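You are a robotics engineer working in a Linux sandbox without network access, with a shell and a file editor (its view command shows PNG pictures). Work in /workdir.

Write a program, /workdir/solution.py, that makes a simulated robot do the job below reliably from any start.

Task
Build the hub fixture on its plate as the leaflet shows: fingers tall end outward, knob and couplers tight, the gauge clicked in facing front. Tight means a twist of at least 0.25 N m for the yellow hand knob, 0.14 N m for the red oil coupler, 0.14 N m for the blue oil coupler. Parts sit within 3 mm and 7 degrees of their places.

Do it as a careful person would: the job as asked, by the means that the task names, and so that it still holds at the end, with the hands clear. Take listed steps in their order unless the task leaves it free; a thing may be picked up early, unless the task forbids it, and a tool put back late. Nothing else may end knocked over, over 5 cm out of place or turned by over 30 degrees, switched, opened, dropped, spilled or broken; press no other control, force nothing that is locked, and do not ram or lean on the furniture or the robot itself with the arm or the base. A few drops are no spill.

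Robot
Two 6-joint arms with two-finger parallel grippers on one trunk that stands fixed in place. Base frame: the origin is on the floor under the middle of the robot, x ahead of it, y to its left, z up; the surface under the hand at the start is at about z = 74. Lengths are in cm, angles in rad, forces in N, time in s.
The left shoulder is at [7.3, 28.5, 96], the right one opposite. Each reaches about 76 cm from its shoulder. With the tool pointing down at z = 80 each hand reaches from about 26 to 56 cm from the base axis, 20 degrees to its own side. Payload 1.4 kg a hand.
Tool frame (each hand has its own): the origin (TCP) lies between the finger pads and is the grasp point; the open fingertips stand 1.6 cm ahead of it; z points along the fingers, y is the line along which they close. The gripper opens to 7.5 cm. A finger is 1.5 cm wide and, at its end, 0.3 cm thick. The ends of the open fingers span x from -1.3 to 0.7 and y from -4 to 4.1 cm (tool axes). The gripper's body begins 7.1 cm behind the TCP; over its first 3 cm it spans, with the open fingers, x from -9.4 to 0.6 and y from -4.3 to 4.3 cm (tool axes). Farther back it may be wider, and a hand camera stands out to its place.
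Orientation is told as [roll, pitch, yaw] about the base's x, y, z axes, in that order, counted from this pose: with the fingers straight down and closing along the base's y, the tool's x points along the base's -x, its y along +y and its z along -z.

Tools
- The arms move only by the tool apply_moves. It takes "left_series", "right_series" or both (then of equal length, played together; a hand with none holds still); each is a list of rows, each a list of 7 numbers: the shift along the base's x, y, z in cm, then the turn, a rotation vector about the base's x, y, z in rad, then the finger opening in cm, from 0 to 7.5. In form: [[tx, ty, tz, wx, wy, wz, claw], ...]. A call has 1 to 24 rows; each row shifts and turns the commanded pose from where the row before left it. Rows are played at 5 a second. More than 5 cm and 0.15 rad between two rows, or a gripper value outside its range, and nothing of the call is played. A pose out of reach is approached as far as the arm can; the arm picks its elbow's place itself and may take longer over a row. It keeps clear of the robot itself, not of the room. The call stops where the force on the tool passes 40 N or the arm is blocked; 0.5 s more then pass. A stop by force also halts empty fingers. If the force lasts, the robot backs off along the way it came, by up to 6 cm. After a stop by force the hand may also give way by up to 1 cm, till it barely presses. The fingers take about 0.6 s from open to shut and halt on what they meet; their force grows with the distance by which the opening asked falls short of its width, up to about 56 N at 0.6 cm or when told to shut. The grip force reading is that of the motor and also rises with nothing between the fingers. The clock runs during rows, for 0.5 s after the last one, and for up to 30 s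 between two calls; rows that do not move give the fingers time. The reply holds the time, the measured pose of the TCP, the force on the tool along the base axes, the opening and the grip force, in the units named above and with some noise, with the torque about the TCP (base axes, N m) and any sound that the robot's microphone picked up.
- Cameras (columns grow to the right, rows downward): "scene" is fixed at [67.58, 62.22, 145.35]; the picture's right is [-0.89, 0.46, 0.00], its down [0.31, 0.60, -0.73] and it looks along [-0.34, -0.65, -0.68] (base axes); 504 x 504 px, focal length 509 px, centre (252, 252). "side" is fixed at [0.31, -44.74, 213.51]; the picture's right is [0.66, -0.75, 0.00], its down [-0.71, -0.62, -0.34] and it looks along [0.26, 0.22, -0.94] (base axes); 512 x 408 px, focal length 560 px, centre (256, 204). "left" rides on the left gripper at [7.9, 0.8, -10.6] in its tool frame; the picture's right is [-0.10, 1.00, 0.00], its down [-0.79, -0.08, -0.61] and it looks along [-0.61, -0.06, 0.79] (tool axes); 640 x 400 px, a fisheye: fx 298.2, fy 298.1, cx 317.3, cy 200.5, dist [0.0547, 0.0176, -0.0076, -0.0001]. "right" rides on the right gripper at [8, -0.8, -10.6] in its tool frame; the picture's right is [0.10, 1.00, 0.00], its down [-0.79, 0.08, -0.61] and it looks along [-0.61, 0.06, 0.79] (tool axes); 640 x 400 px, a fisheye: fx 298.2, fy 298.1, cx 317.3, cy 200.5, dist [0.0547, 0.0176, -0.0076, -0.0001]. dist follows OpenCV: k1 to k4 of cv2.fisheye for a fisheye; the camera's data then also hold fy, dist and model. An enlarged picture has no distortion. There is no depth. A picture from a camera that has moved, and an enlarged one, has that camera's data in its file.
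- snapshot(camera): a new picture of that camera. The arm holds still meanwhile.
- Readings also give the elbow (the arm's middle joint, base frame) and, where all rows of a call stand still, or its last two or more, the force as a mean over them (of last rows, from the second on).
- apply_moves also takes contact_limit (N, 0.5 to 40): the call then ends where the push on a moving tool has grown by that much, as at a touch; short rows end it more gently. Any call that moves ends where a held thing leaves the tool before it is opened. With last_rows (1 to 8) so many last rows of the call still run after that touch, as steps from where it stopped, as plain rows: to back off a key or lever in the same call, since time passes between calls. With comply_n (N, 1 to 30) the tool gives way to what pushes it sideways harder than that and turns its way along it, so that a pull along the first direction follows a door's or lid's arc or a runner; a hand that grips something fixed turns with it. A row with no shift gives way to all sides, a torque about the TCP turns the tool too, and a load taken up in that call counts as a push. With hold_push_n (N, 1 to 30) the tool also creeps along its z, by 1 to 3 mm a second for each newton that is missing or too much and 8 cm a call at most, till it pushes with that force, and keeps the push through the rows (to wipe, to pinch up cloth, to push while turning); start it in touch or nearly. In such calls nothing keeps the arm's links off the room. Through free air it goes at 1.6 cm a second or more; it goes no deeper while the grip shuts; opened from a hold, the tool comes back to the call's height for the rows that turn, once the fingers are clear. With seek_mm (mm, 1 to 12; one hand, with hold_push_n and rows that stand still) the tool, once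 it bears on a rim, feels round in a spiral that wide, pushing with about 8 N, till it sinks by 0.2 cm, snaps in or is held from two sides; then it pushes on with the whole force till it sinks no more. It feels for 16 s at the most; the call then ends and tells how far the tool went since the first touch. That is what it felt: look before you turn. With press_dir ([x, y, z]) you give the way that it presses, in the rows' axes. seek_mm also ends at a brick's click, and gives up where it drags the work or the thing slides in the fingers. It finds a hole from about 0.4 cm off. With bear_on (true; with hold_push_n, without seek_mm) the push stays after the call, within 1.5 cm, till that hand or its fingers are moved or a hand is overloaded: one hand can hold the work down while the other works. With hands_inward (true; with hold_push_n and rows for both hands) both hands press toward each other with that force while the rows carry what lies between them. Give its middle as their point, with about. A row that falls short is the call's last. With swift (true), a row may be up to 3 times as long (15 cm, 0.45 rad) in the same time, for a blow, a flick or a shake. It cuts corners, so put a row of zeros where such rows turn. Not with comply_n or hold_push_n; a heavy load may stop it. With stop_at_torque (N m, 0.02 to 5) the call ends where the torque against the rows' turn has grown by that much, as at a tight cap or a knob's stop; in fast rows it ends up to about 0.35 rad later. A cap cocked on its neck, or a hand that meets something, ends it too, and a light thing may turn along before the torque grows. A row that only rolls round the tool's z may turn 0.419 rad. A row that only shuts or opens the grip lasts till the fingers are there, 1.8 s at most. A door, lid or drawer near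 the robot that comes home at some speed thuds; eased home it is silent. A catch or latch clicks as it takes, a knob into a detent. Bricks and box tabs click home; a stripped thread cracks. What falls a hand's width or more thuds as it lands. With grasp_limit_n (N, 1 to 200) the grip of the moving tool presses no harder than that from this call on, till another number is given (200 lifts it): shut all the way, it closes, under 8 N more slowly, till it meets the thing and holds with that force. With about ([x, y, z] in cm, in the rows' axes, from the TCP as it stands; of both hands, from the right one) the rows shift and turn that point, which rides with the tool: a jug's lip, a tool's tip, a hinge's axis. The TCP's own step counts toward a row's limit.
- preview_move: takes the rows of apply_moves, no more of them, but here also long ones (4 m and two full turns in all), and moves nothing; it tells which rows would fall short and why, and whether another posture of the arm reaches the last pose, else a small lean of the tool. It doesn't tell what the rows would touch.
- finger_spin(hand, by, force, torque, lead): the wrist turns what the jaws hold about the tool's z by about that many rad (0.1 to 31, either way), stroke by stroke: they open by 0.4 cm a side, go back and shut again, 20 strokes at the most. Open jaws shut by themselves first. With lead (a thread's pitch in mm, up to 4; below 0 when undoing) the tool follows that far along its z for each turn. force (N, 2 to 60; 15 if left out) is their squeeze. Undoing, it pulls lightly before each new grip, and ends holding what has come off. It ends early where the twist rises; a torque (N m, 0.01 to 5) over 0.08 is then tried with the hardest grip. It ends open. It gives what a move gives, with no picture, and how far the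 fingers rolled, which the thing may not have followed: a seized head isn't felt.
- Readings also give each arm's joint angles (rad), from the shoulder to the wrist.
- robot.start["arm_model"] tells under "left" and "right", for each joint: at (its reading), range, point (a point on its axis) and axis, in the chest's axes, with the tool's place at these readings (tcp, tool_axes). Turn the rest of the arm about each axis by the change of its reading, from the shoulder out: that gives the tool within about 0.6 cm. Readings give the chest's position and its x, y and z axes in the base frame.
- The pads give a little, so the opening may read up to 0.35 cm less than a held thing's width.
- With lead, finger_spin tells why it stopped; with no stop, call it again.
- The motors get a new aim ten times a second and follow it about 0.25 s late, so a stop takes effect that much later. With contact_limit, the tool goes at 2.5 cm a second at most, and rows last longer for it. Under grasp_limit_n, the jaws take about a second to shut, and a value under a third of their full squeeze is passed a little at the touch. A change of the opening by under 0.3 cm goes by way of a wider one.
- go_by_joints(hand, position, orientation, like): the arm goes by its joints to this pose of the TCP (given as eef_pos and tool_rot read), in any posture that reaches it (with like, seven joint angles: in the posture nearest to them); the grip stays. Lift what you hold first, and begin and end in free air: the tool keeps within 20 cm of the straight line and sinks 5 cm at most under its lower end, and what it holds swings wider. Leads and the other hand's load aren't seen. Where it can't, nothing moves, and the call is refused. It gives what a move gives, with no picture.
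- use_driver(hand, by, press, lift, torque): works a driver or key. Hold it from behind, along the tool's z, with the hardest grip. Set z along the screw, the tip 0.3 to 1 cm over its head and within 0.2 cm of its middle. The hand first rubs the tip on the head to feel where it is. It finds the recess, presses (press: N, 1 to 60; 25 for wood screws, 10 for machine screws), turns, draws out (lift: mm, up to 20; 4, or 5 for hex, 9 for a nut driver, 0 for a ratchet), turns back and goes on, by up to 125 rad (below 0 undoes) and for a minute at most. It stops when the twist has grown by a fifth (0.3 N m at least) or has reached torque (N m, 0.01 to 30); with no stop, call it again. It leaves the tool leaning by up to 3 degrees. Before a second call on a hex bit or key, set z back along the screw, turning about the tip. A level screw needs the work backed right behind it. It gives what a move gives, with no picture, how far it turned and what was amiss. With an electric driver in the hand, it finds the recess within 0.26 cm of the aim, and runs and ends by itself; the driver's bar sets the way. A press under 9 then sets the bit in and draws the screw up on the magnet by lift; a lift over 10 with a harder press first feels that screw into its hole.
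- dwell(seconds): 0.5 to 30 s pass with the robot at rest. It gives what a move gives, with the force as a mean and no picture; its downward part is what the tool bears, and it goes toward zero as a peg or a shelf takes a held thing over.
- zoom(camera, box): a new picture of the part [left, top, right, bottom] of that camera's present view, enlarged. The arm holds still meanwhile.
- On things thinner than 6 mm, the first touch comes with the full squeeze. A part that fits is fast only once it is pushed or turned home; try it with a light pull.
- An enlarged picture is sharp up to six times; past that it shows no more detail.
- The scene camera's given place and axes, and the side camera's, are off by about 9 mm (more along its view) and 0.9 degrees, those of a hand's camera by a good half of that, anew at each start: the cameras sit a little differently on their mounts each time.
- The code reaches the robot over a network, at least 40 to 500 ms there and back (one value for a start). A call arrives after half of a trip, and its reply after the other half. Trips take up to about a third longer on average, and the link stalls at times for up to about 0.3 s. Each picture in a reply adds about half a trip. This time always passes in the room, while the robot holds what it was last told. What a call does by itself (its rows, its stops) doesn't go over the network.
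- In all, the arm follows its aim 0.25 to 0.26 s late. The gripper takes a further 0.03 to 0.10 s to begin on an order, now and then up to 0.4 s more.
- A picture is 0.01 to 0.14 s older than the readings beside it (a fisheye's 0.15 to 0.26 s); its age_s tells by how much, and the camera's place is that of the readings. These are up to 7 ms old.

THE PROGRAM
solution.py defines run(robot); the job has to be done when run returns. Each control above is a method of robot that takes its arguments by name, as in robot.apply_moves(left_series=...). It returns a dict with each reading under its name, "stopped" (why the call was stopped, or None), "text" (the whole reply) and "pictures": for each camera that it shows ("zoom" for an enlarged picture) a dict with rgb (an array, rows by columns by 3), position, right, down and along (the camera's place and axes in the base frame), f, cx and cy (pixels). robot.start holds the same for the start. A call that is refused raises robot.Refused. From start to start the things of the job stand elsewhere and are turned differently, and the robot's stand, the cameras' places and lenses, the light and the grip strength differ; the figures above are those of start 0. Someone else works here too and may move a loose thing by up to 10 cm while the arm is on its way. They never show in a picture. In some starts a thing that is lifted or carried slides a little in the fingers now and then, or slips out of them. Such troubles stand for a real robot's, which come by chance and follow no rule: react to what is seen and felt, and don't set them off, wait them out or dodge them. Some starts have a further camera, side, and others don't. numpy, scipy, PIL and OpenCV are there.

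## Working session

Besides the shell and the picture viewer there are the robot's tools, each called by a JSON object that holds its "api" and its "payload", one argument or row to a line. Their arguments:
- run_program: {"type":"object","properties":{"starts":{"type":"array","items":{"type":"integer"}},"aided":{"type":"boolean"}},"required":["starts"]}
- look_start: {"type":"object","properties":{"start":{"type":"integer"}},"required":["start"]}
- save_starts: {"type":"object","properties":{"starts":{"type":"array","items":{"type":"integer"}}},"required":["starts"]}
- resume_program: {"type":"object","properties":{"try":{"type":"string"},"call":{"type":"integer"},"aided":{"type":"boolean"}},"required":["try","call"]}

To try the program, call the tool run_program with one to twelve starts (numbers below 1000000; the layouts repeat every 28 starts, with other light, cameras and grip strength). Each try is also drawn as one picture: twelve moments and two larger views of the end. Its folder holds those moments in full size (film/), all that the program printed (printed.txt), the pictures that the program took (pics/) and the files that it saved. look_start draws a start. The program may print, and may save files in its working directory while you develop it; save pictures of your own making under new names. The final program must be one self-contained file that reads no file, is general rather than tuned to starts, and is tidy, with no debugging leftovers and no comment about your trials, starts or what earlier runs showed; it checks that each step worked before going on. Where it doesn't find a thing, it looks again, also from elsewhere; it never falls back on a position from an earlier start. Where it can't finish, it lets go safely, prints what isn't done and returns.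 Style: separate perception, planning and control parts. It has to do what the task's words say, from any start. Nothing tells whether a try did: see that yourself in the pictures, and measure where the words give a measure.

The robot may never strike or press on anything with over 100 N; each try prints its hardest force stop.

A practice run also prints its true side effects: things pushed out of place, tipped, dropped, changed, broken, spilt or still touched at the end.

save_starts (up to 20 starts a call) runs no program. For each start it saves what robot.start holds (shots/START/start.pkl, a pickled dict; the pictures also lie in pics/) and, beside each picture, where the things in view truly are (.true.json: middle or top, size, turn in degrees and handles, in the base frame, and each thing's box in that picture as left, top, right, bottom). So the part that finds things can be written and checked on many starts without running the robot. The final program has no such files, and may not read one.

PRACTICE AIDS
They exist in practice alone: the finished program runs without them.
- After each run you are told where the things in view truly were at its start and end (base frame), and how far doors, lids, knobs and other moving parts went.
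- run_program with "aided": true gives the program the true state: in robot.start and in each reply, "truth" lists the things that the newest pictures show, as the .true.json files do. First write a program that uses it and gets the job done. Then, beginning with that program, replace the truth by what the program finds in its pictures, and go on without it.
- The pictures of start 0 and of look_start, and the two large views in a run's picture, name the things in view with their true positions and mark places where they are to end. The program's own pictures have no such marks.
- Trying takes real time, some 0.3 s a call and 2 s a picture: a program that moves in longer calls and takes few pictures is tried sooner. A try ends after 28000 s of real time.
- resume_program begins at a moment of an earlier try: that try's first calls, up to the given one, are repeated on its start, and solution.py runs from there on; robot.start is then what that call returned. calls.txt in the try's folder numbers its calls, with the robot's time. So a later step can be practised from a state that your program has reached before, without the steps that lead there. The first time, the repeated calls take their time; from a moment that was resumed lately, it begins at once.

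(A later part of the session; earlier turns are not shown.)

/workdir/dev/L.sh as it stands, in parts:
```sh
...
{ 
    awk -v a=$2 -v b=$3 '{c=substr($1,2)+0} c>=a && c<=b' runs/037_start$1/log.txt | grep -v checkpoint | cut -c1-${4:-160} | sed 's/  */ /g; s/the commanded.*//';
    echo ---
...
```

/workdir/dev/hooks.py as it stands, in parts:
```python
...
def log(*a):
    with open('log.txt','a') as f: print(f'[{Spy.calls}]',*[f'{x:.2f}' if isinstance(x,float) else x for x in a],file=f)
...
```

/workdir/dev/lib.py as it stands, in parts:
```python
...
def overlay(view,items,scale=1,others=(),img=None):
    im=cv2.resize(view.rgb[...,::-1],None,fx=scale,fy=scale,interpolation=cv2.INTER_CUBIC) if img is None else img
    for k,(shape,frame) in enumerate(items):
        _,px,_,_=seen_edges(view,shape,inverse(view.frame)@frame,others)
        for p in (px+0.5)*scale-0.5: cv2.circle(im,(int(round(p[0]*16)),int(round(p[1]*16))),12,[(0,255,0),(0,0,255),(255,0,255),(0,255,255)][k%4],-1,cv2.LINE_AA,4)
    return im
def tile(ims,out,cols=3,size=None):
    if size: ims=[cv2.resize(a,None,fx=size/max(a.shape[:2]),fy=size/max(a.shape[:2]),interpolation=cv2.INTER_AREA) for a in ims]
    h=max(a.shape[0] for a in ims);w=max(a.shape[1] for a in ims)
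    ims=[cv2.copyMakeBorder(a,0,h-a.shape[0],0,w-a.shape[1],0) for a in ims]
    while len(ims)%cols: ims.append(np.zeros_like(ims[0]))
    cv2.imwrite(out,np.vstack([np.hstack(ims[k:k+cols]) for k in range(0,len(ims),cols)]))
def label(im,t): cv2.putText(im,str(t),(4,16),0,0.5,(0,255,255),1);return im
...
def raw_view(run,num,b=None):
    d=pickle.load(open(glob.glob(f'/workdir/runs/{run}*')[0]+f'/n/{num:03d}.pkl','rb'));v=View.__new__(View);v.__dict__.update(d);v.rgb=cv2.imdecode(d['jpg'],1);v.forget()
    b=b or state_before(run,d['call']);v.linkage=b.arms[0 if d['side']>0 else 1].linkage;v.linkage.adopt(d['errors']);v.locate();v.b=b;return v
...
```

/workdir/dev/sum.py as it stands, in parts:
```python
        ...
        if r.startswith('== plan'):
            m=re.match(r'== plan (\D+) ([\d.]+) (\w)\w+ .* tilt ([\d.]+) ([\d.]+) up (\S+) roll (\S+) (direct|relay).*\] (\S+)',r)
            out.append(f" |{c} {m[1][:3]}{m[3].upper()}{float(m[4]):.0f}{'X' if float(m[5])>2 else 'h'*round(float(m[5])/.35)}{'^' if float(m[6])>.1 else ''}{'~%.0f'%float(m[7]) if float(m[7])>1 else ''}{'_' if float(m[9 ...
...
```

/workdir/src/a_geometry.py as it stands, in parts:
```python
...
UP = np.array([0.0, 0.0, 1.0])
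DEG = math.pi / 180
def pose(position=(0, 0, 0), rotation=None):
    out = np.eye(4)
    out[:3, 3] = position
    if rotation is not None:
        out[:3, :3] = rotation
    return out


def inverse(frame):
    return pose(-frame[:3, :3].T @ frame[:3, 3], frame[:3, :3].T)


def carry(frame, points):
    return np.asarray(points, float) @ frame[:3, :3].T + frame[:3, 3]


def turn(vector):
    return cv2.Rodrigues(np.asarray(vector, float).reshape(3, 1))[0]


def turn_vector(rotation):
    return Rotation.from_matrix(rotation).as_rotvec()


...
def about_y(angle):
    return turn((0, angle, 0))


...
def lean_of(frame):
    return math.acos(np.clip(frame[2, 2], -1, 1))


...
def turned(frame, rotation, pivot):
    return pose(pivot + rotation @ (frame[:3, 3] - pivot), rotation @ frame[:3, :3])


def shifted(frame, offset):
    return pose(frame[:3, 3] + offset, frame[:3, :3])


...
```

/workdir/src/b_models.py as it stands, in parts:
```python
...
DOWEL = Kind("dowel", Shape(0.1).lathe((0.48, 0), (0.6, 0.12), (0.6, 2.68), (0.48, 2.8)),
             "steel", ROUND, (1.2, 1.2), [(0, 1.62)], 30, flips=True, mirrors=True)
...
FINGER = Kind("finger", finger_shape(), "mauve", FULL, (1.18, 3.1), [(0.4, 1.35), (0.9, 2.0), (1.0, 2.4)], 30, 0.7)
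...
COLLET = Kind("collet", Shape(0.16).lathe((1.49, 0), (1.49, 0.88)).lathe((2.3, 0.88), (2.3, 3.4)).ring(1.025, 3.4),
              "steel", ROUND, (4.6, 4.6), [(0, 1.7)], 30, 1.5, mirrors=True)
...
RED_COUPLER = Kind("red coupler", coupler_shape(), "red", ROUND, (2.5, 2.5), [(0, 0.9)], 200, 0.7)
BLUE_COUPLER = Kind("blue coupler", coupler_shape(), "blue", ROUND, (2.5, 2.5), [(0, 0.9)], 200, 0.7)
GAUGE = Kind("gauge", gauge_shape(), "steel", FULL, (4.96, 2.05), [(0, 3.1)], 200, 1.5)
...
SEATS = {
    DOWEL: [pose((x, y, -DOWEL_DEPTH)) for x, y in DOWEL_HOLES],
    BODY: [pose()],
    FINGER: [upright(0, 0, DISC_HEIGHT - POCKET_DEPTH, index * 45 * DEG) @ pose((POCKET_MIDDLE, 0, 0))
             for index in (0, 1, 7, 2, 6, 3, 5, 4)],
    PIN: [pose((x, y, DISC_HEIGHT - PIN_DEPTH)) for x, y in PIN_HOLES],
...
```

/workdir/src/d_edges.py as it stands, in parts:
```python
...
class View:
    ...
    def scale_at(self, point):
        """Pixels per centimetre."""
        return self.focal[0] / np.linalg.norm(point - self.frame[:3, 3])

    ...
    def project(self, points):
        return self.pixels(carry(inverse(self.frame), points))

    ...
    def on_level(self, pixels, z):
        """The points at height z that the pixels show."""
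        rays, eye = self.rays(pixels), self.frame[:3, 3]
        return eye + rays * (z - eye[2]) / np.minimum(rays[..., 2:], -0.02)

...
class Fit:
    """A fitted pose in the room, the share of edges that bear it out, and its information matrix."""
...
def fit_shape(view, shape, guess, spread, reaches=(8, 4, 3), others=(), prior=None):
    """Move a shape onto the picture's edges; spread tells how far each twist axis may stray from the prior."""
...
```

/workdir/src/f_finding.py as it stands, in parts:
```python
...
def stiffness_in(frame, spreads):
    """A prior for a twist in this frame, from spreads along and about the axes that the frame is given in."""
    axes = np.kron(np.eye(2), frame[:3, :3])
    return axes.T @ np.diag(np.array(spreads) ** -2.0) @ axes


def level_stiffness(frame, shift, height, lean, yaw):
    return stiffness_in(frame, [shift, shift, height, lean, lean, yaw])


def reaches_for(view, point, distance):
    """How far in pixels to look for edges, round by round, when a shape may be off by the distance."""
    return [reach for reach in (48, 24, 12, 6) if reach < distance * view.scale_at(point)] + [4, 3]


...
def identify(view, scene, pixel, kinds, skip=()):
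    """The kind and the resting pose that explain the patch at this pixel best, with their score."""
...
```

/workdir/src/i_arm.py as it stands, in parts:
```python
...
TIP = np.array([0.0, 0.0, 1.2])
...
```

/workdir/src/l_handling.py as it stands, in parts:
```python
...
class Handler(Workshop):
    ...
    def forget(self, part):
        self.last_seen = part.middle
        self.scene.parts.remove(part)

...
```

```bash
cd /workdir; cat >> dev/lib.py <<'E'
def note_at(run,call,tag):
    d=glob.glob(f'/workdir/runs/{run}*')[0]
    for f in sorted(glob.glob(d+f'/n/*_{tag}.jpg')):
        n=int(f.split('/')[-1][:3])
        if pickle.load(open(d+f'/n/{n:03d}.pkl','rb'))['call']==call: return n
E
cat > w/t.py <<'E'
exec(open('/workdir/dev/lib.py').read())
ims=[]
for r,c in ((35,261),(35,396),(53,743),(54,262),(47,329),(53,515),(37,260),(53,206)):
    run=f'037_start{r}';v=raw_view(run,note_at(run,c,'held'));f=v.frames[0]
    tool=v.linkage.tool(v.joints)
    im=overlay(v,[(FINGER.shape,f)],1);im=cv2.LUT(im,(255*(np.arange(256)/255)**0.6).astype(np.uint8))
    ims.append(label(im,f'{r} {c} lean {lean_of(f)/DEG:.0f} {v.rgb.shape}'))
tile(ims,'/workdir/w/a.png',4,480)
E
cd w; python t.py
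```

```text
(no output)
```

View /workdir/w/a.png

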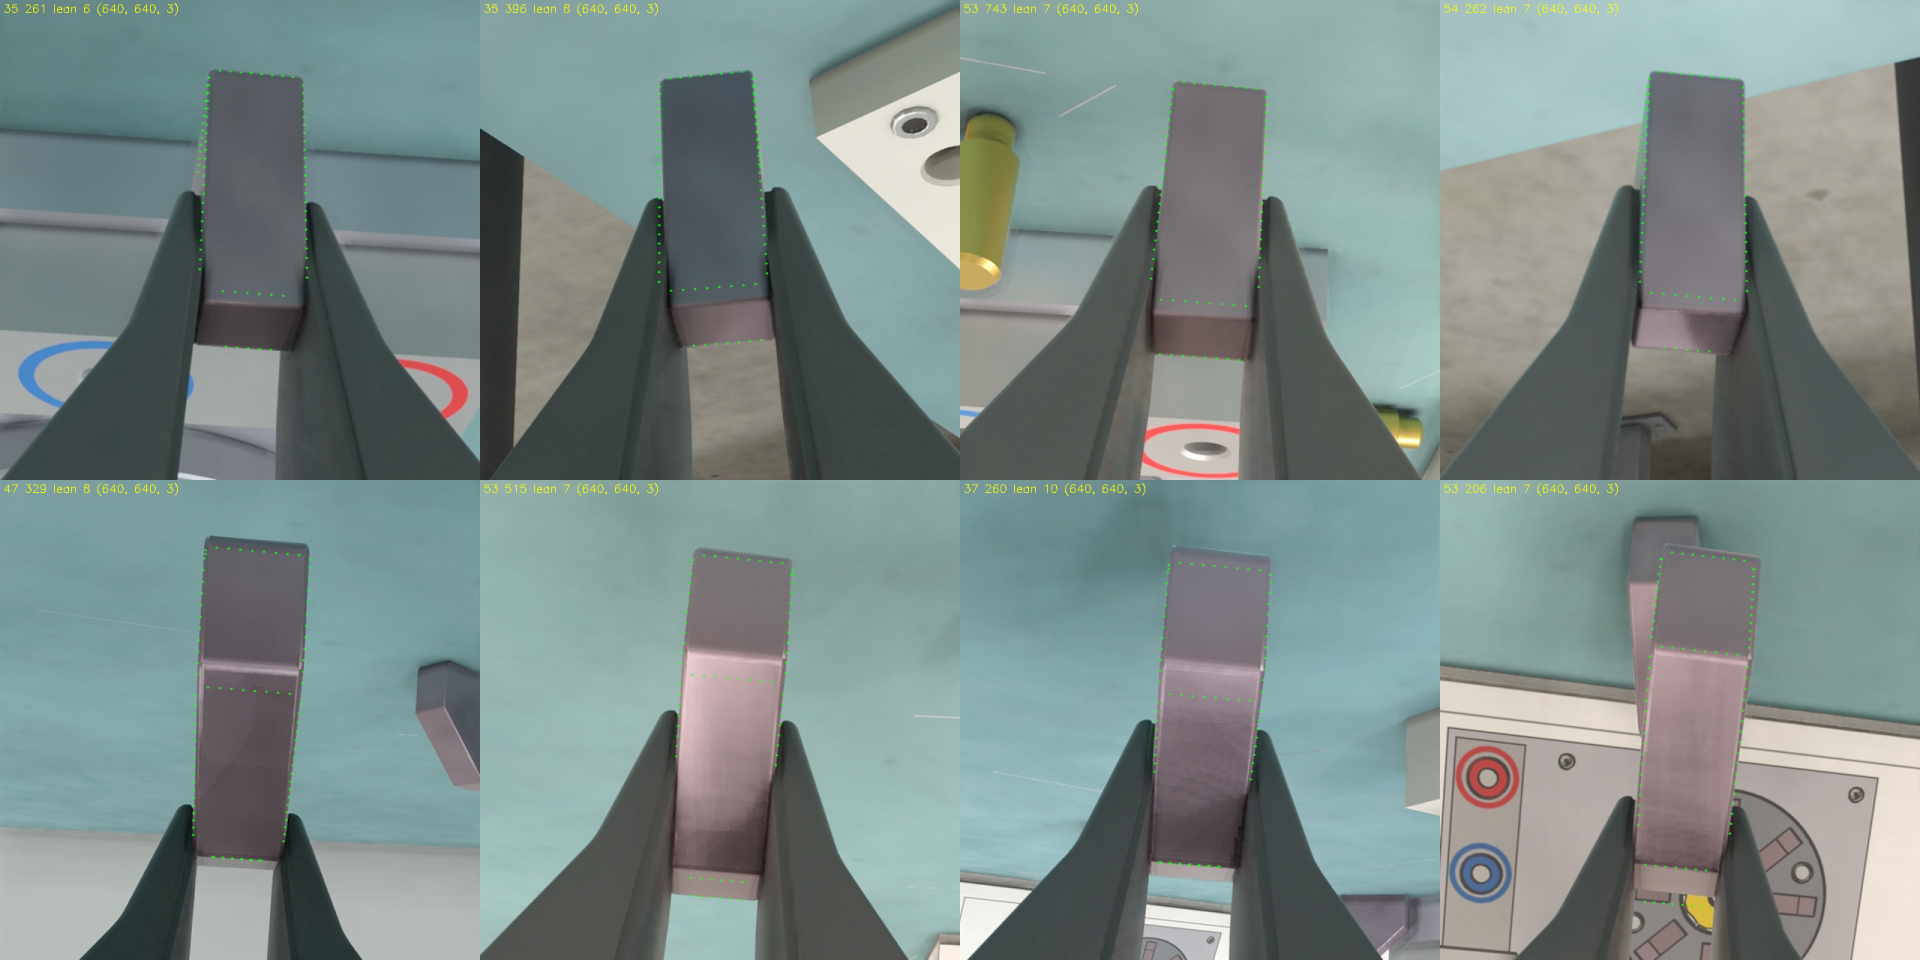

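```bash
cd /workdir; cat > w/held_data.py <<'E'
exec(open('/workdir/dev/lib.py').read())
import re
D=[]
for d in sorted(glob.glob('/workdir/runs/037_*')):
    run=d.split('/')[-1];idx={}
    for f in sorted(glob.glob(d+'/n/*_held.jpg')):
        n=int(f.split('/')[-1][:3]);idx[pickle.load(open(d+f'/n/{n:03d}.pkl','rb'))['call']]=n
    first=False
    for l in open(d+'/log.txt'):
        c=int(l[1:l.index(']')]);r=l[l.index(']')+2:]
        if r.startswith('== plan'): first=True;name=re.match(r'== plan (\D+) ',r)[1]
        if r.startswith('held') and first:
            first=False;x=[float(x) for x in re.findall(r'-?\d+\.?\d*',r)]
            if x[-1]<0.9: continue
            D.append((run,idx[c],c,name,x))
pickle.dump(D,open('/workdir/w/held.pkl','wb'));print(len(D),collections.Counter(d[3] for d in D))
E
cat > w/held_test.py <<'E'
exec(open('/workdir/dev/lib.py').read())
D=pickle.load(open('/workdir/w/held.pkl','rb'));K={k.name:k for k in SEATS}
def case(d):
    run,n,c,name,x=d;v=raw_view(run,n);tool=v.linkage.tool(v.joints);f=v.frames[0];h=inverse(tool)@f
    taken=pose(carry(inverse(tool),f[:3,3]-np.array(x[2:5])),turn(np.array(x[5:8])*DEG).T@h[:3,:3])
    return v,K[name],taken,tool
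def shrink(v,point,scale):
    s=min(1,scale/v.scale_at(point));w,h=round(v.width*s),round(v.height*s);s=w/v.width
    v.rgb=cv2.resize(v.rgb,(w,h),interpolation=cv2.INTER_AREA);v.width,v.height=w,h;v.focal=v.focal*s;v.centre=(v.centre+.5)*s-.5;v.forget()
if __name__=='__main__':
  for scale in (200,60,40):
    R=[]
    for d in D[::2] if len(sys.argv)<2 else D:
        v,k,taken,tool=case(d);shrink(v,carry(tool,TIP),scale)
        stiffness = stiffness_in(taken, [0.1, 0.06, 0.1, 0.006, 0.03, 0.01])
        stiffness[:3, :3] = level_stiffness(tool @ taken, 0.06, 0.12, 1, 1)[:3, :3]
        g=tool@taken;fit=fit_shape(v,k.shape,g,stiffness,reaches_for(v,g[:3,3],0.3))
        R.append((k.name,fit.support,turn_vector((inverse(tool)@fit.frame)[:3,:3]@taken[:3,:3].T)[1]/DEG,np.linalg.norm((fit.frame-g)[:3,3]),d[0][-2:],d[2]))
    print('scale',scale)
    for name in K:
        r=[x for x in R if x[0]==name]
        if r: print('  ',name,len(r),'support',np.percentile([x[1] for x in r],[0,10,50,90]),'swing',np.percentile([abs(x[2]) for x in r],[50,90,100]),'shift',np.percentile([x[3] for x in r],[50,90,100]),[(x[4],x[5]) for x in r if x[1]<0.6][:6])
E
cd w; python held_data.py; time python held_test.py all
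```

```text
203 Counter({'finger': 142, 'dowel': 19, 'body': 12, 'pin': 9, 'knob': 6, 'spring': 3, 'collet': 3, 'cone': 3, 'red coupler': 2, 'blue coupler': 2, 'gauge': 2})
scale 200
   dowel 19 support [0.43  0.749 0.821 0.904] swing [0.095 0.89  1.597] shift [0.097 0.137 0.188] [('37', 102)]
   body 12 support [0.268 0.504 0.714 0.748] swing [0.089 0.175 0.82 ] shift [0.163 0.278 0.379] [('35', 119), ('53', 122)]
   finger 142 support [0.468 0.63  0.784 0.887] swing [0.828 1.654 2.662] shift [0.087 0.163 0.246] [('29', 262), ('35', 194), ('35', 246), ('35', 261), ('35', 396), ('44', 955)]
   pin 9 support [0.409 0.468 0.606 0.733] swing [0.367 1.062 1.156] shift [0.099 0.156 0.213] [('53', 777), ('53', 795), ('54', 356), ('54', 372)]
   spring 3 support [0.676 0.691 0.753 0.833] swing [0.446 2.121 2.54 ] shift [0.033 0.062 0.069] []
   collet 3 support [0.489 0.511 0.6   0.65 ] swing [1.383 1.499 1.528] shift [0.254 0.257 0.258] [('35', 494)]
   cone 3 support [0.846 0.846 0.848 0.918] swing [0.176 0.439 0.504] shift [0.111 0.24  0.272] []
   knob 6 support [0.496 0.525 0.681 0.753] swing [0.779 1.293 1.525] shift [0.112 0.185 0.216] [('54', 447), ('54', 462)]
   red coupler 2 support [0.557 0.559 0.569 0.579] swing [0.933 1.545 1.699] shift [0.054 0.059 0.061] [('35', 619), ('54', 548)]
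   blue coupler 2 support [0.411 0.426 0.485 0.545] swing [1.541 2.144 2.295] shift [0.092 0.125 0.134] [('35', 674), ('54', 609)]
   gauge 2 support [0.304 0.345 0.51  0.675] swing [0.989 1.747 1.937] shift [0.155 0.174 0.179] [('35', 740)]
scale 60
   dowel 19 support [0.553 0.688 0.83  0.919] swing [0.302 0.859 1.412] shift [0.067 0.144 0.165] [('37', 102)]
   body 12 support [0.268 0.504 0.714 0.748] swing [0.089 0.175 0.82 ] shift [0.163 0.278 0.379] [('35', 119), ('53', 122)]
   finger 142 support [0.326 0.68  0.813 0.916] swing [0.792 1.644 3.212] shift [0.081 0.142 0.225] [('29', 262), ('35', 246), ('35', 261), ('35', 396), ('44', 1065), ('47', 164)]
   pin 9 support [0.566 0.577 0.661 0.789] swing [0.44  0.779 0.835] shift [0.103 0.152 0.201] [('53', 777), ('53', 795), ('54', 372)]
   spring 3 support [0.684 0.686 0.695 0.89 ] swing [0.54  0.544 0.545] shift [0.086 0.092 0.093] []
   collet 3 support [0.628 0.638 0.68  0.777] swing [1.315 1.486 1.529] shift [0.242 0.248 0.249] []
   cone 3 support [0.846 0.851 0.871 0.932] swing [0.132 0.506 0.6  ] shift [0.117 0.236 0.266] []
   knob 6 support [0.715 0.733 0.801 0.813] swing [0.953 1.45  1.458] shift [0.121 0.185 0.207] []
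   red coupler 2 support [0.651 0.654 0.664 0.675] swing [0.907 1.469 1.61 ] shift [0.032 0.04  0.042] []
   blue coupler 2 support [0.262 0.302 0.461 0.62 ] swing [0.578 0.995 1.1  ] shift [0.099 0.14  0.15 ] [('54', 609)]
   gauge 2 support [0.774 0.776 0.785 0.795] swing [0.04  0.05  0.052] shift [0.152 0.173 0.178] []
scale 40
   dowel 19 support [0.596 0.77  0.852 0.957] swing [0.36  0.82  1.214] shift [0.065 0.133 0.17 ] [('37', 102)]
   body 12 support [0.268 0.504 0.714 0.748] swing [0.089 0.175 0.82 ] shift [0.163 0.278 0.379] [('35', 119), ('53', 122)]
   finger 142 support [0.389 0.685 0.856 0.977] swing [0.75  1.534 2.928] shift [0.073 0.142 0.211] [('35', 246), ('37', 222), ('41', 698), ('44', 200), ('44', 220), ('53', 643)]
   pin 9 support [0.609 0.623 0.714 0.843] swing [0.148 0.692 0.796] shift [0.096 0.145 0.165] []
   spring 3 support [0.778 0.803 0.905 0.932] swing [0.928 1.122 1.171] shift [0.133 0.135 0.136] []
   collet 3 support [0.634 0.653 0.728 0.816] swing [1.403 1.484 1.504] shift [0.166 0.246 0.266] []
   cone 3 support [0.586 0.645 0.881 0.925] swing [0.159 2.136 2.63 ] shift [0.053 0.112 0.126] [('35', 514)]
   knob 6 support [0.832 0.834 0.843 0.948] swing [1.219 1.38  1.445] shift [0.103 0.175 0.2  ] []
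   red coupler 2 support [0.757 0.757 0.758 0.76 ] swing [1.324 1.369 1.38 ] shift [0.037 0.042 0.043] []
   blue coupler 2 support [0.404 0.441 0.588 0.735] swing [0.616 1.011 1.11 ] shift [0.096 0.144 0.156] [('54', 609)]
   gauge 2 support [0.436 0.476 0.636 0.797] swing [1.027 1.823 2.022] shift [0.156 0.17  0.173] [('35', 740)]
real	0m31.905s
user	0m30.792s
sys	0m1.463s
```

```bash
cd /workdir; cat > w/t.py <<'E'
__name__='x';exec(open('/workdir/w/held_test.py').read())
ims=[]
for d in D:
    if (d[0][-2:],d[2]) in [('35', 246), ('37', 222), ('41', 698), ('44', 200), ('44', 220), ('53', 643),('35', 119), ('53', 122),('35', 514),('35', 740),('37', 102),('54',372)]:
        v,k,taken,tool=case(d);shrink(v,carry(tool,TIP),40)
        stiffness = stiffness_in(taken, [0.1, 0.06, 0.1, 0.006, 0.03, 0.01])
        stiffness[:3, :3] = level_stiffness(tool @ taken, 0.06, 0.12, 1, 1)[:3, :3]
        g=tool@taken;fit=fit_shape(v,k.shape,g,stiffness,reaches_for(v,g[:3,3],0.3))
        im=overlay(v,[(k.shape,fit.frame),(k.shape,g)],480/v.width);im=cv2.LUT(im,(255*(np.arange(256)/255)**0.6).astype(np.uint8))
        ims.append(label(im,f'{d[0][-2:]} {d[2]} {fit.support:.2f}'))
tile(ims,'/workdir/w/a.png',4,480)
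E
cd w; python t.py
```

```text
(no output)
```

View /workdir/w/a.png

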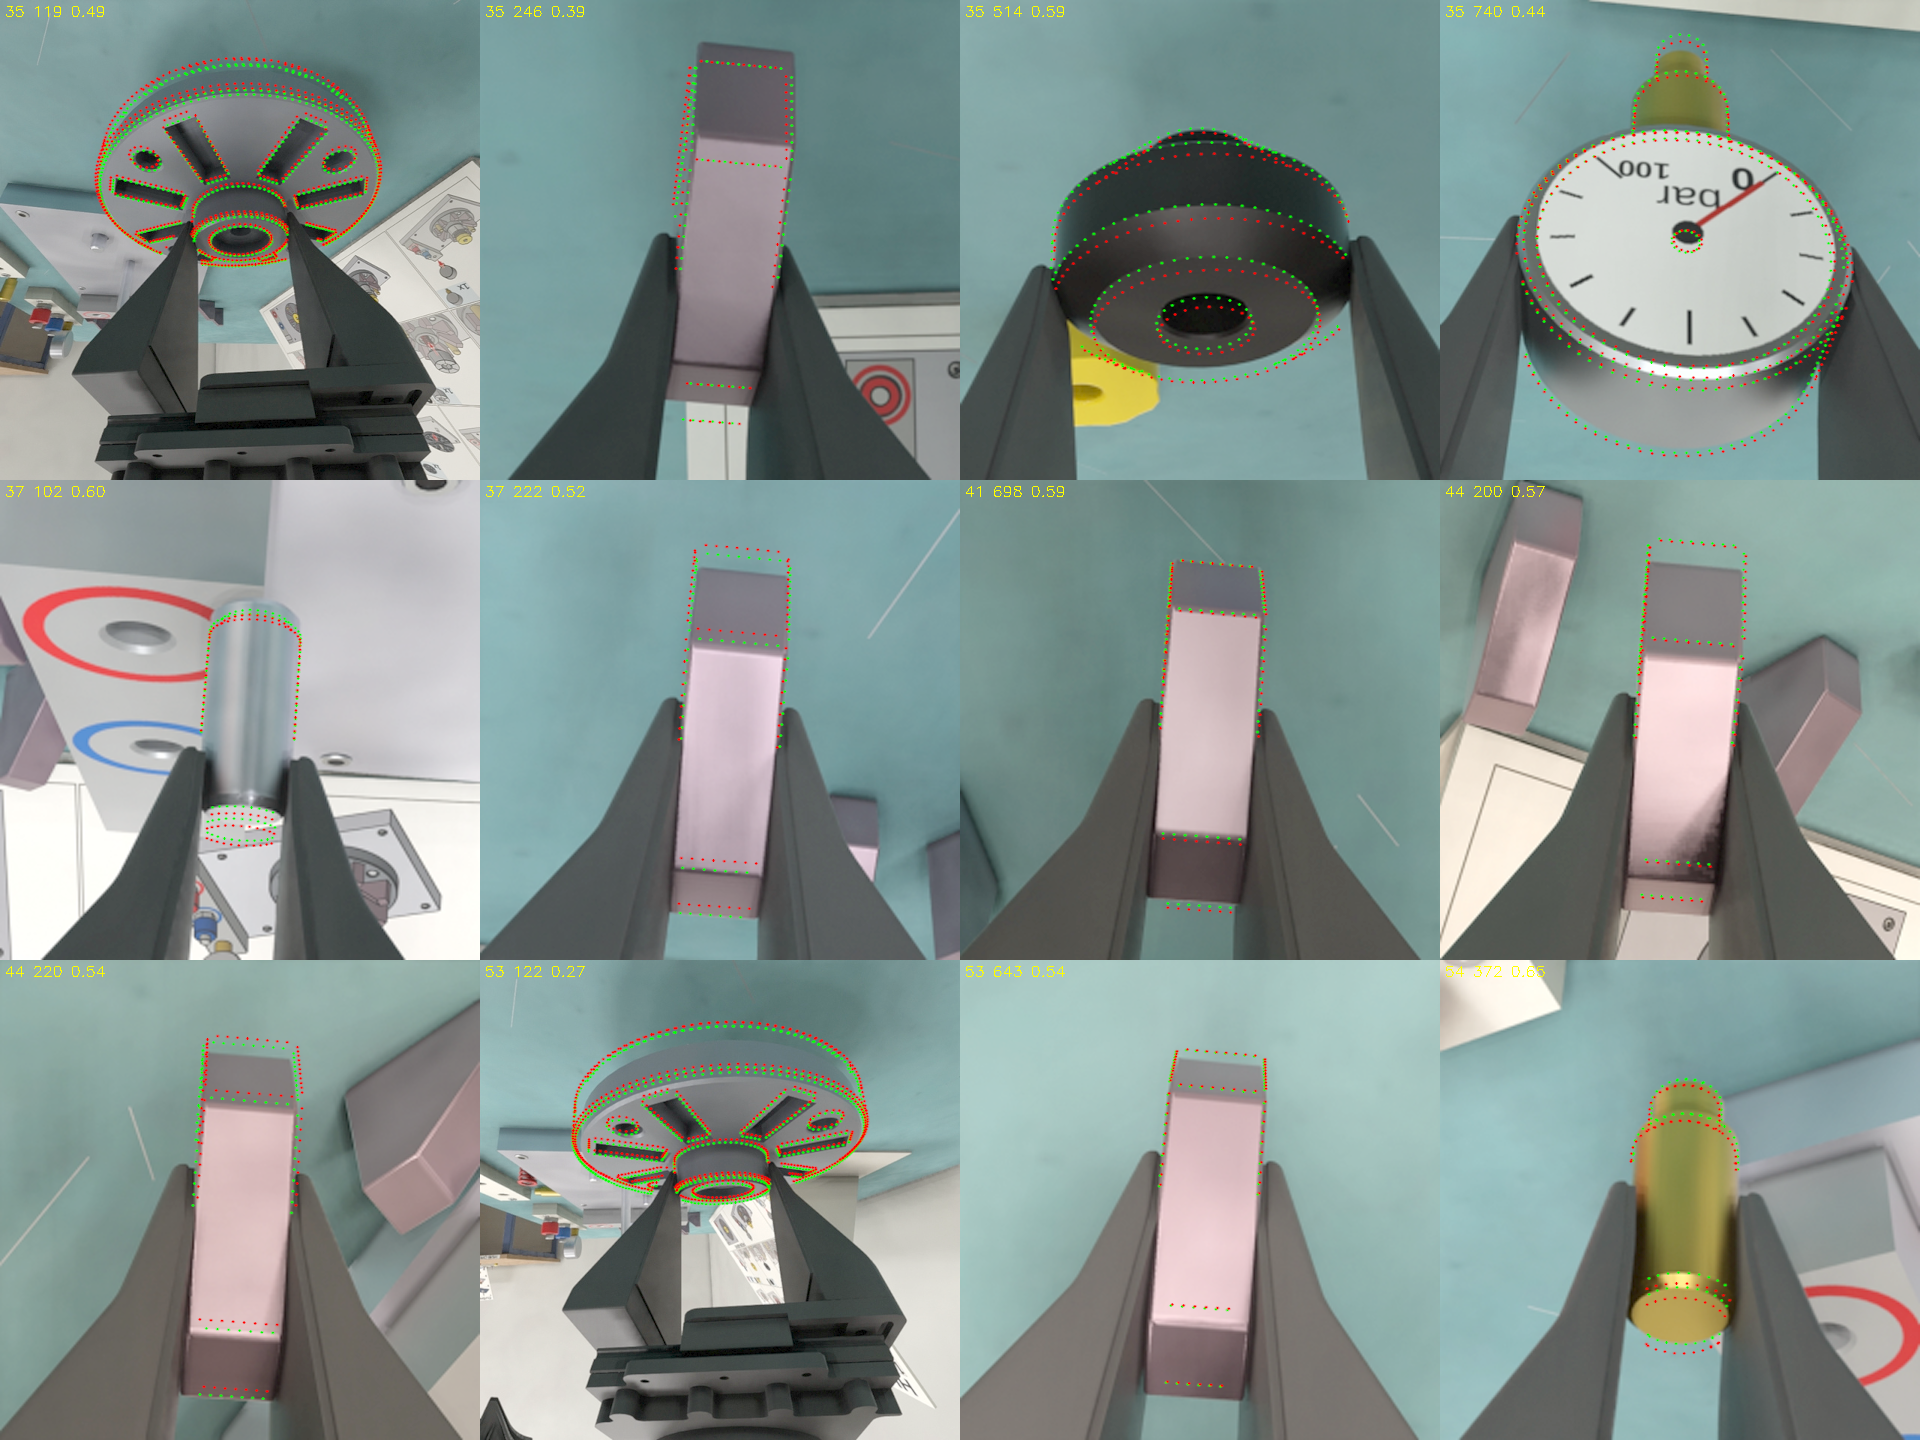

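```bash
cd /workdir; cat > w/t.py <<'E'
__name__='x';exec(open('/workdir/w/held_test.py').read())
def fit_held(view, kind, held, others=()):
    tool, best, merit = view.linkage.tool(view.joints), Fit(None), -1.0
    stiffness = stiffness_in(held, [0.1, 0.06, 0.1, 0.006, 0.025, 0.01])
    stiffness[:3, :3] = level_stiffness(tool @ held, 0.08, 0.12, 1, 1)[:3, :3]
    for swing in (0, -0.15, 0.15, -0.3, 0.3):
        for slide in (0, 0.2, -0.2, 0.4, -0.4, 0.65, 0.9):
            guess = shifted(tool @ turned(held, about_y(swing), TIP), -slide * UP)
            fit = fit_shape(view, kind.shape, guess, stiffness, (8, 4, 3), others)
            worth = fit.support - 0.12 * abs(slide) - 0.15 * bool(swing)
            best, merit = (fit, worth) if worth > merit else (best, merit)
        if merit > 0.6:
            break
    return best
for scale in (50,36):
    R=[]
    for d in D:
        v,k,taken,tool=case(d);shrink(v,carry(tool,TIP),scale);g=tool@taken;fit=fit_held(v,k,taken)
        R.append((k.name,fit.support,turn_vector((inverse(tool)@fit.frame)[:3,:3]@taken[:3,:3].T)[1]/DEG,np.linalg.norm((fit.frame-g)[:3,3]),d[0][-2:],d[2],(fit.frame-g)[2,3]))
    print('scale',scale)
    for name in K:
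        r=[x for x in R if x[0]==name]
        if r: print('  ',name,len(r),'support',np.percentile([x[1] for x in r],[0,10,50,90]),'swing',np.percentile([abs(x[2]) for x in r],[50,90,100]),'shift',np.percentile([x[3] for x in r],[50,90,100]),'z',np.percentile([x[6] for x in r],[0,50,100]),[(x[4],x[5]) for x in r if x[1]<0.65 or abs(x[2])>3][:6])
E
cd w; time python t.py
```

```text
scale 50
   dowel 19 support [0.694 0.787 0.865 0.929] swing [0.146 0.526 0.683] shift [0.092 0.167 0.26 ] z [-0.259 -0.042  0.165] []
   body 12 support [0.463 0.626 0.72  0.765] swing [0.069 0.186 0.783] shift [0.177 0.377 0.399] z [-0.267 -0.079  0.151] [('47', 126), ('53', 122)]
   finger 142 support [0.608 0.739 0.867 0.959] swing [0.706 1.465 7.862] shift [0.116 0.234 0.41 ] z [-0.378 -0.045  0.384] [('35', 261), ('35', 396), ('47', 361), ('53', 743)]
   pin 9 support [0.611 0.649 0.708 0.812] swing [0.588 2.318 8.581] shift [0.108 0.24  0.44 ] z [-0.187 -0.09   0.145] [('53', 777), ('54', 372)]
   spring 3 support [0.829 0.837 0.869 0.925] swing [1.083 1.152 1.17 ] shift [0.168 0.195 0.201] z [-0.16  -0.144 -0.092] []
   collet 3 support [0.696 0.718 0.807 0.84 ] swing [1.086 1.458 1.551] shift [0.305 0.326 0.331] z [-0.242 -0.141  0.27 ] []
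   cone 3 support [0.836 0.843 0.871 0.923] swing [0.12  0.46  0.545] shift [0.12  0.25  0.283] z [-0.27  -0.119  0.024] []
   knob 6 support [0.781 0.802 0.836 0.9  ] swing [1.187 1.315 1.401] shift [0.144 0.191 0.206] z [-0.205 -0.08   0.159] []
   red coupler 2 support [0.669 0.671 0.681 0.691] swing [1.042 1.214 1.258] shift [0.05  0.06  0.063] z [-0.     0.026  0.052] []
   blue coupler 2 support [0.521 0.542 0.63  0.718] swing [1.775 2.341 2.482] shift [0.134 0.203 0.22 ] z [-0.205 -0.099  0.006] [('54', 609)]
   gauge 2 support [0.794 0.797 0.807 0.818] swing [0.012 0.012 0.013] shift [0.158 0.181 0.186] z [-0.106 -0.021  0.063] []
scale 36
   dowel 19 support [0.736 0.801 0.838 0.957] swing [0.302 0.468 0.707] shift [0.069 0.156 0.249] z [-0.248 -0.039  0.149] []
   body 12 support [0.463 0.626 0.72  0.765] swing [0.069 0.186 0.783] shift [0.177 0.377 0.399] z [-0.267 -0.079  0.151] [('47', 126), ('53', 122)]
   finger 142 support [0.62  0.789 0.894 1.   ] swing [0.618 1.389 1.903] shift [0.109 0.236 0.391] z [-0.366 -0.054  0.388] [('35', 174), ('37', 222)]
   pin 9 support [0.653 0.681 0.742 0.868] swing [0.335 0.656 0.715] shift [0.093 0.153 0.162] z [-0.16  -0.077  0.123] []
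   spring 3 support [0.899 0.909 0.951 0.952] swing [0.813 0.977 1.018] shift [0.149 0.151 0.152] z [-0.134 -0.131 -0.063] []
   collet 3 support [0.849 0.851 0.86  0.865] swing [1.265 1.482 1.536] shift [0.306 0.322 0.327] z [-0.231 -0.145  0.281] []
   cone 3 support [0.796 0.817 0.9   0.933] swing [0.143 0.564 0.669] shift [0.131 0.238 0.264] z [-0.258 -0.129  0.022] []
   knob 6 support [0.804 0.833 0.874 0.979] swing [1.014 1.225 1.234] shift [0.136 0.179 0.196] z [-0.195 -0.093  0.152] []
   red coupler 2 support [0.787 0.79  0.802 0.814] swing [1.13  1.216 1.238] shift [0.036 0.036 0.036] z [-0.001  0.015  0.032] []
   blue coupler 2 support [0.619 0.641 0.729 0.817] swing [1.257 1.476 1.531] shift [0.259 0.436 0.48 ] z [-0.477 -0.244 -0.011] [('54', 609)]
   gauge 2 support [0.868 0.871 0.883 0.896] swing [0.027 0.043 0.047] shift [0.155 0.176 0.182] z [-0.101 -0.02   0.061] []
real	1m7.415s
user	1m7.298s
sys	0m0.556s
```

```bash
cd /workdir; cat > w/scan_test.py <<'E'
__name__='x';exec(open('/workdir/w/held_test.py').read())
L=pickle.load(open('/workdir/w/layouts.pkl','rb'))
scale=float(sys.argv[1]);R=[]
for d in sorted(glob.glob('/workdir/runs/037_*')):
    run=d.split('/')[-1];first=min(int(p.split('_')[-1][:-4]) for p in glob.glob(d+'/state_*.pkl'))
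    for f in sorted(glob.glob(d+'/n/*_scan.jpg')):
        n=int(f.split('/')[-1][:3]);v=raw_view(run,n)
        if v.call>first: break
        if not v.frames: continue
        sc=v.b.scene;old=v.frames[0];px=v.centre*0+np.array([v.width,v.height])/2
        point=v.on_level(px,75.5)
        near=[p for p in sc.parts if np.linalg.norm((p.middle-point)[:2])<p.kind.radius*.6+1.6 and p.kind not in (RED_COUPLER,BLUE_COUPLER,GAUGE) and np.linalg.norm((p.frame-old)[:3,3])<1.0]
        if near: kinds=[near[0].kind];sc.parts.remove(near[0]);point=near[0].middle
        else:
            p=v.project(old[:3,3]).astype(int).clip(0,v.width-1);kinds=[DOWEL,COLLET]
        shrink(v,point,scale);t=time.time()
        s,fr,k=identify(v,sc,v.project(point),kinds)
        R.append((bool(near),k and k.name,float(s),run[-2:],n,k and lean_of(fr)/DEG,time.time()-t,near and np.linalg.norm((fr-near[0].frame)[:3,3])))
for name in K:
    r=[x for x in R if x[0] and x[1]==name]
    if r: print(name,len(r),np.percentile([x[2] for x in r],[0,10,50,90]),[(x[3],x[4],round(x[5]),round(x[2],2)) for x in r if x[7]>0.4 or x[2]<0.62])
print('false',sorted([(round(x[2],2),x[1],x[3],x[4]) for x in R if not x[0]],key=lambda x:-x[0])[:14],len(R),sum(x[6] for x in R))
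E
cd w; (python scan_test.py 200 > o1.txt 2>&1 &  python scan_test.py 40 > o2.txt 2>&1; wait); cat o1.txt o2.txt
```

```text
dowel 18 [0.661 0.748 0.885 0.927] [('34', 26, 0, 0.66)]
body 7 [0.753 0.808 0.878 0.896] []
finger 79 [0.408 0.661 0.769 0.91 ] [('32', 31, 0, 0.57), ('35', 24, 90, 0.41), ('37', 35, 0, 0.78), ('41', 34, 0, 0.57)]
pin 18 [0.735 0.8   0.917 0.933] []
spring 10 [0.782 0.815 0.854 0.893] []
collet 9 [0.636 0.652 0.687 0.725] [('44', 29, 0, 0.66)]
cone 6 [0.745 0.749 0.844 0.929] [('37', 26, 180, 0.74)]
knob 10 [0.557 0.612 0.747 0.815] [('29', 26, 0, 0.56), ('37', 20, 90, 0.62)]
false [(0.69, 'dowel', '34', 46), (0.61, 'collet', '44', 32), (0.54, 'dowel', '37', 37), (0.52, 'dowel', '32', 22), (0.49, 'collet', '44', 24), (0.4, 'collet', '29', 27), (0.39, 'dowel', '32', 33), (0.37, 'dowel', '44', 22), (0.37, 'dowel', '54', 27), (0.35, 'dowel', '37', 25), (0.34, 'dowel', '47', 36), (0.34, 'collet', '54', 25), (0.31, 'dowel', '34', 45), (0.31, 'dowel', '37', 23)] 200 95.4399266242981
dowel 18 [0.66  0.751 0.882 0.925] [('34', 26, 0, 0.66)]
body 7 [0.753 0.808 0.878 0.896] []
finger 79 [0.408 0.675 0.809 0.944] [('29', 37, 90, 0.73), ('32', 31, 0, 0.62), ('35', 24, 90, 0.41), ('37', 35, 0, 0.87)]
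pin 18 [0.735 0.83  0.914 0.941] []
spring 10 [0.782 0.832 0.877 0.963] []
collet 9 [0.636 0.638 0.697 0.753] [('44', 29, 0, 0.66)]
cone 6 [0.745 0.749 0.851 0.925] [('37', 26, 180, 0.74)]
knob 10 [0.557 0.585 0.792 0.895] [('29', 26, 0, 0.56), ('37', 20, 90, 0.59)]
false [(0.71, 'collet', '44', 32), (0.63, 'dowel', '34', 46), (0.58, 'dowel', '37', 37), (0.52, 'dowel', '32', 22), (0.47, 'dowel', '44', 24), (0.46, 'dowel', '44', 22), (0.45, 'collet', '29', 27), (0.4, 'collet', '54', 25), (0.38, 'dowel', '32', 33), (0.37, 'dowel', '34', 39), (0.37, 'dowel', '54', 27), (0.36, 'dowel', '37', 25), (0.34, 'dowel', '47', 36), (0.32, 'dowel', '34', 45)] 200 84.84707593917847
```

```bash
cd /workdir; python - <<'E'
import cv2,glob,numpy as np
ims=[cv2.resize(cv2.imread(glob.glob(f'runs/037_start{r}/n/{n:03d}_*.jpg')[0]),(380,380),interpolation=cv2.INTER_AREA) for r,n in ((37,26),(37,20),(29,26),(35,24),(29,37),(32,31),(44,32),(44,29),(37,37),(32,22))]
cv2.imwrite('w/a.png',np.vstack([np.hstack(ims[:5]),np.hstack(ims[5:])]))
E
```

```text
(no output)
```

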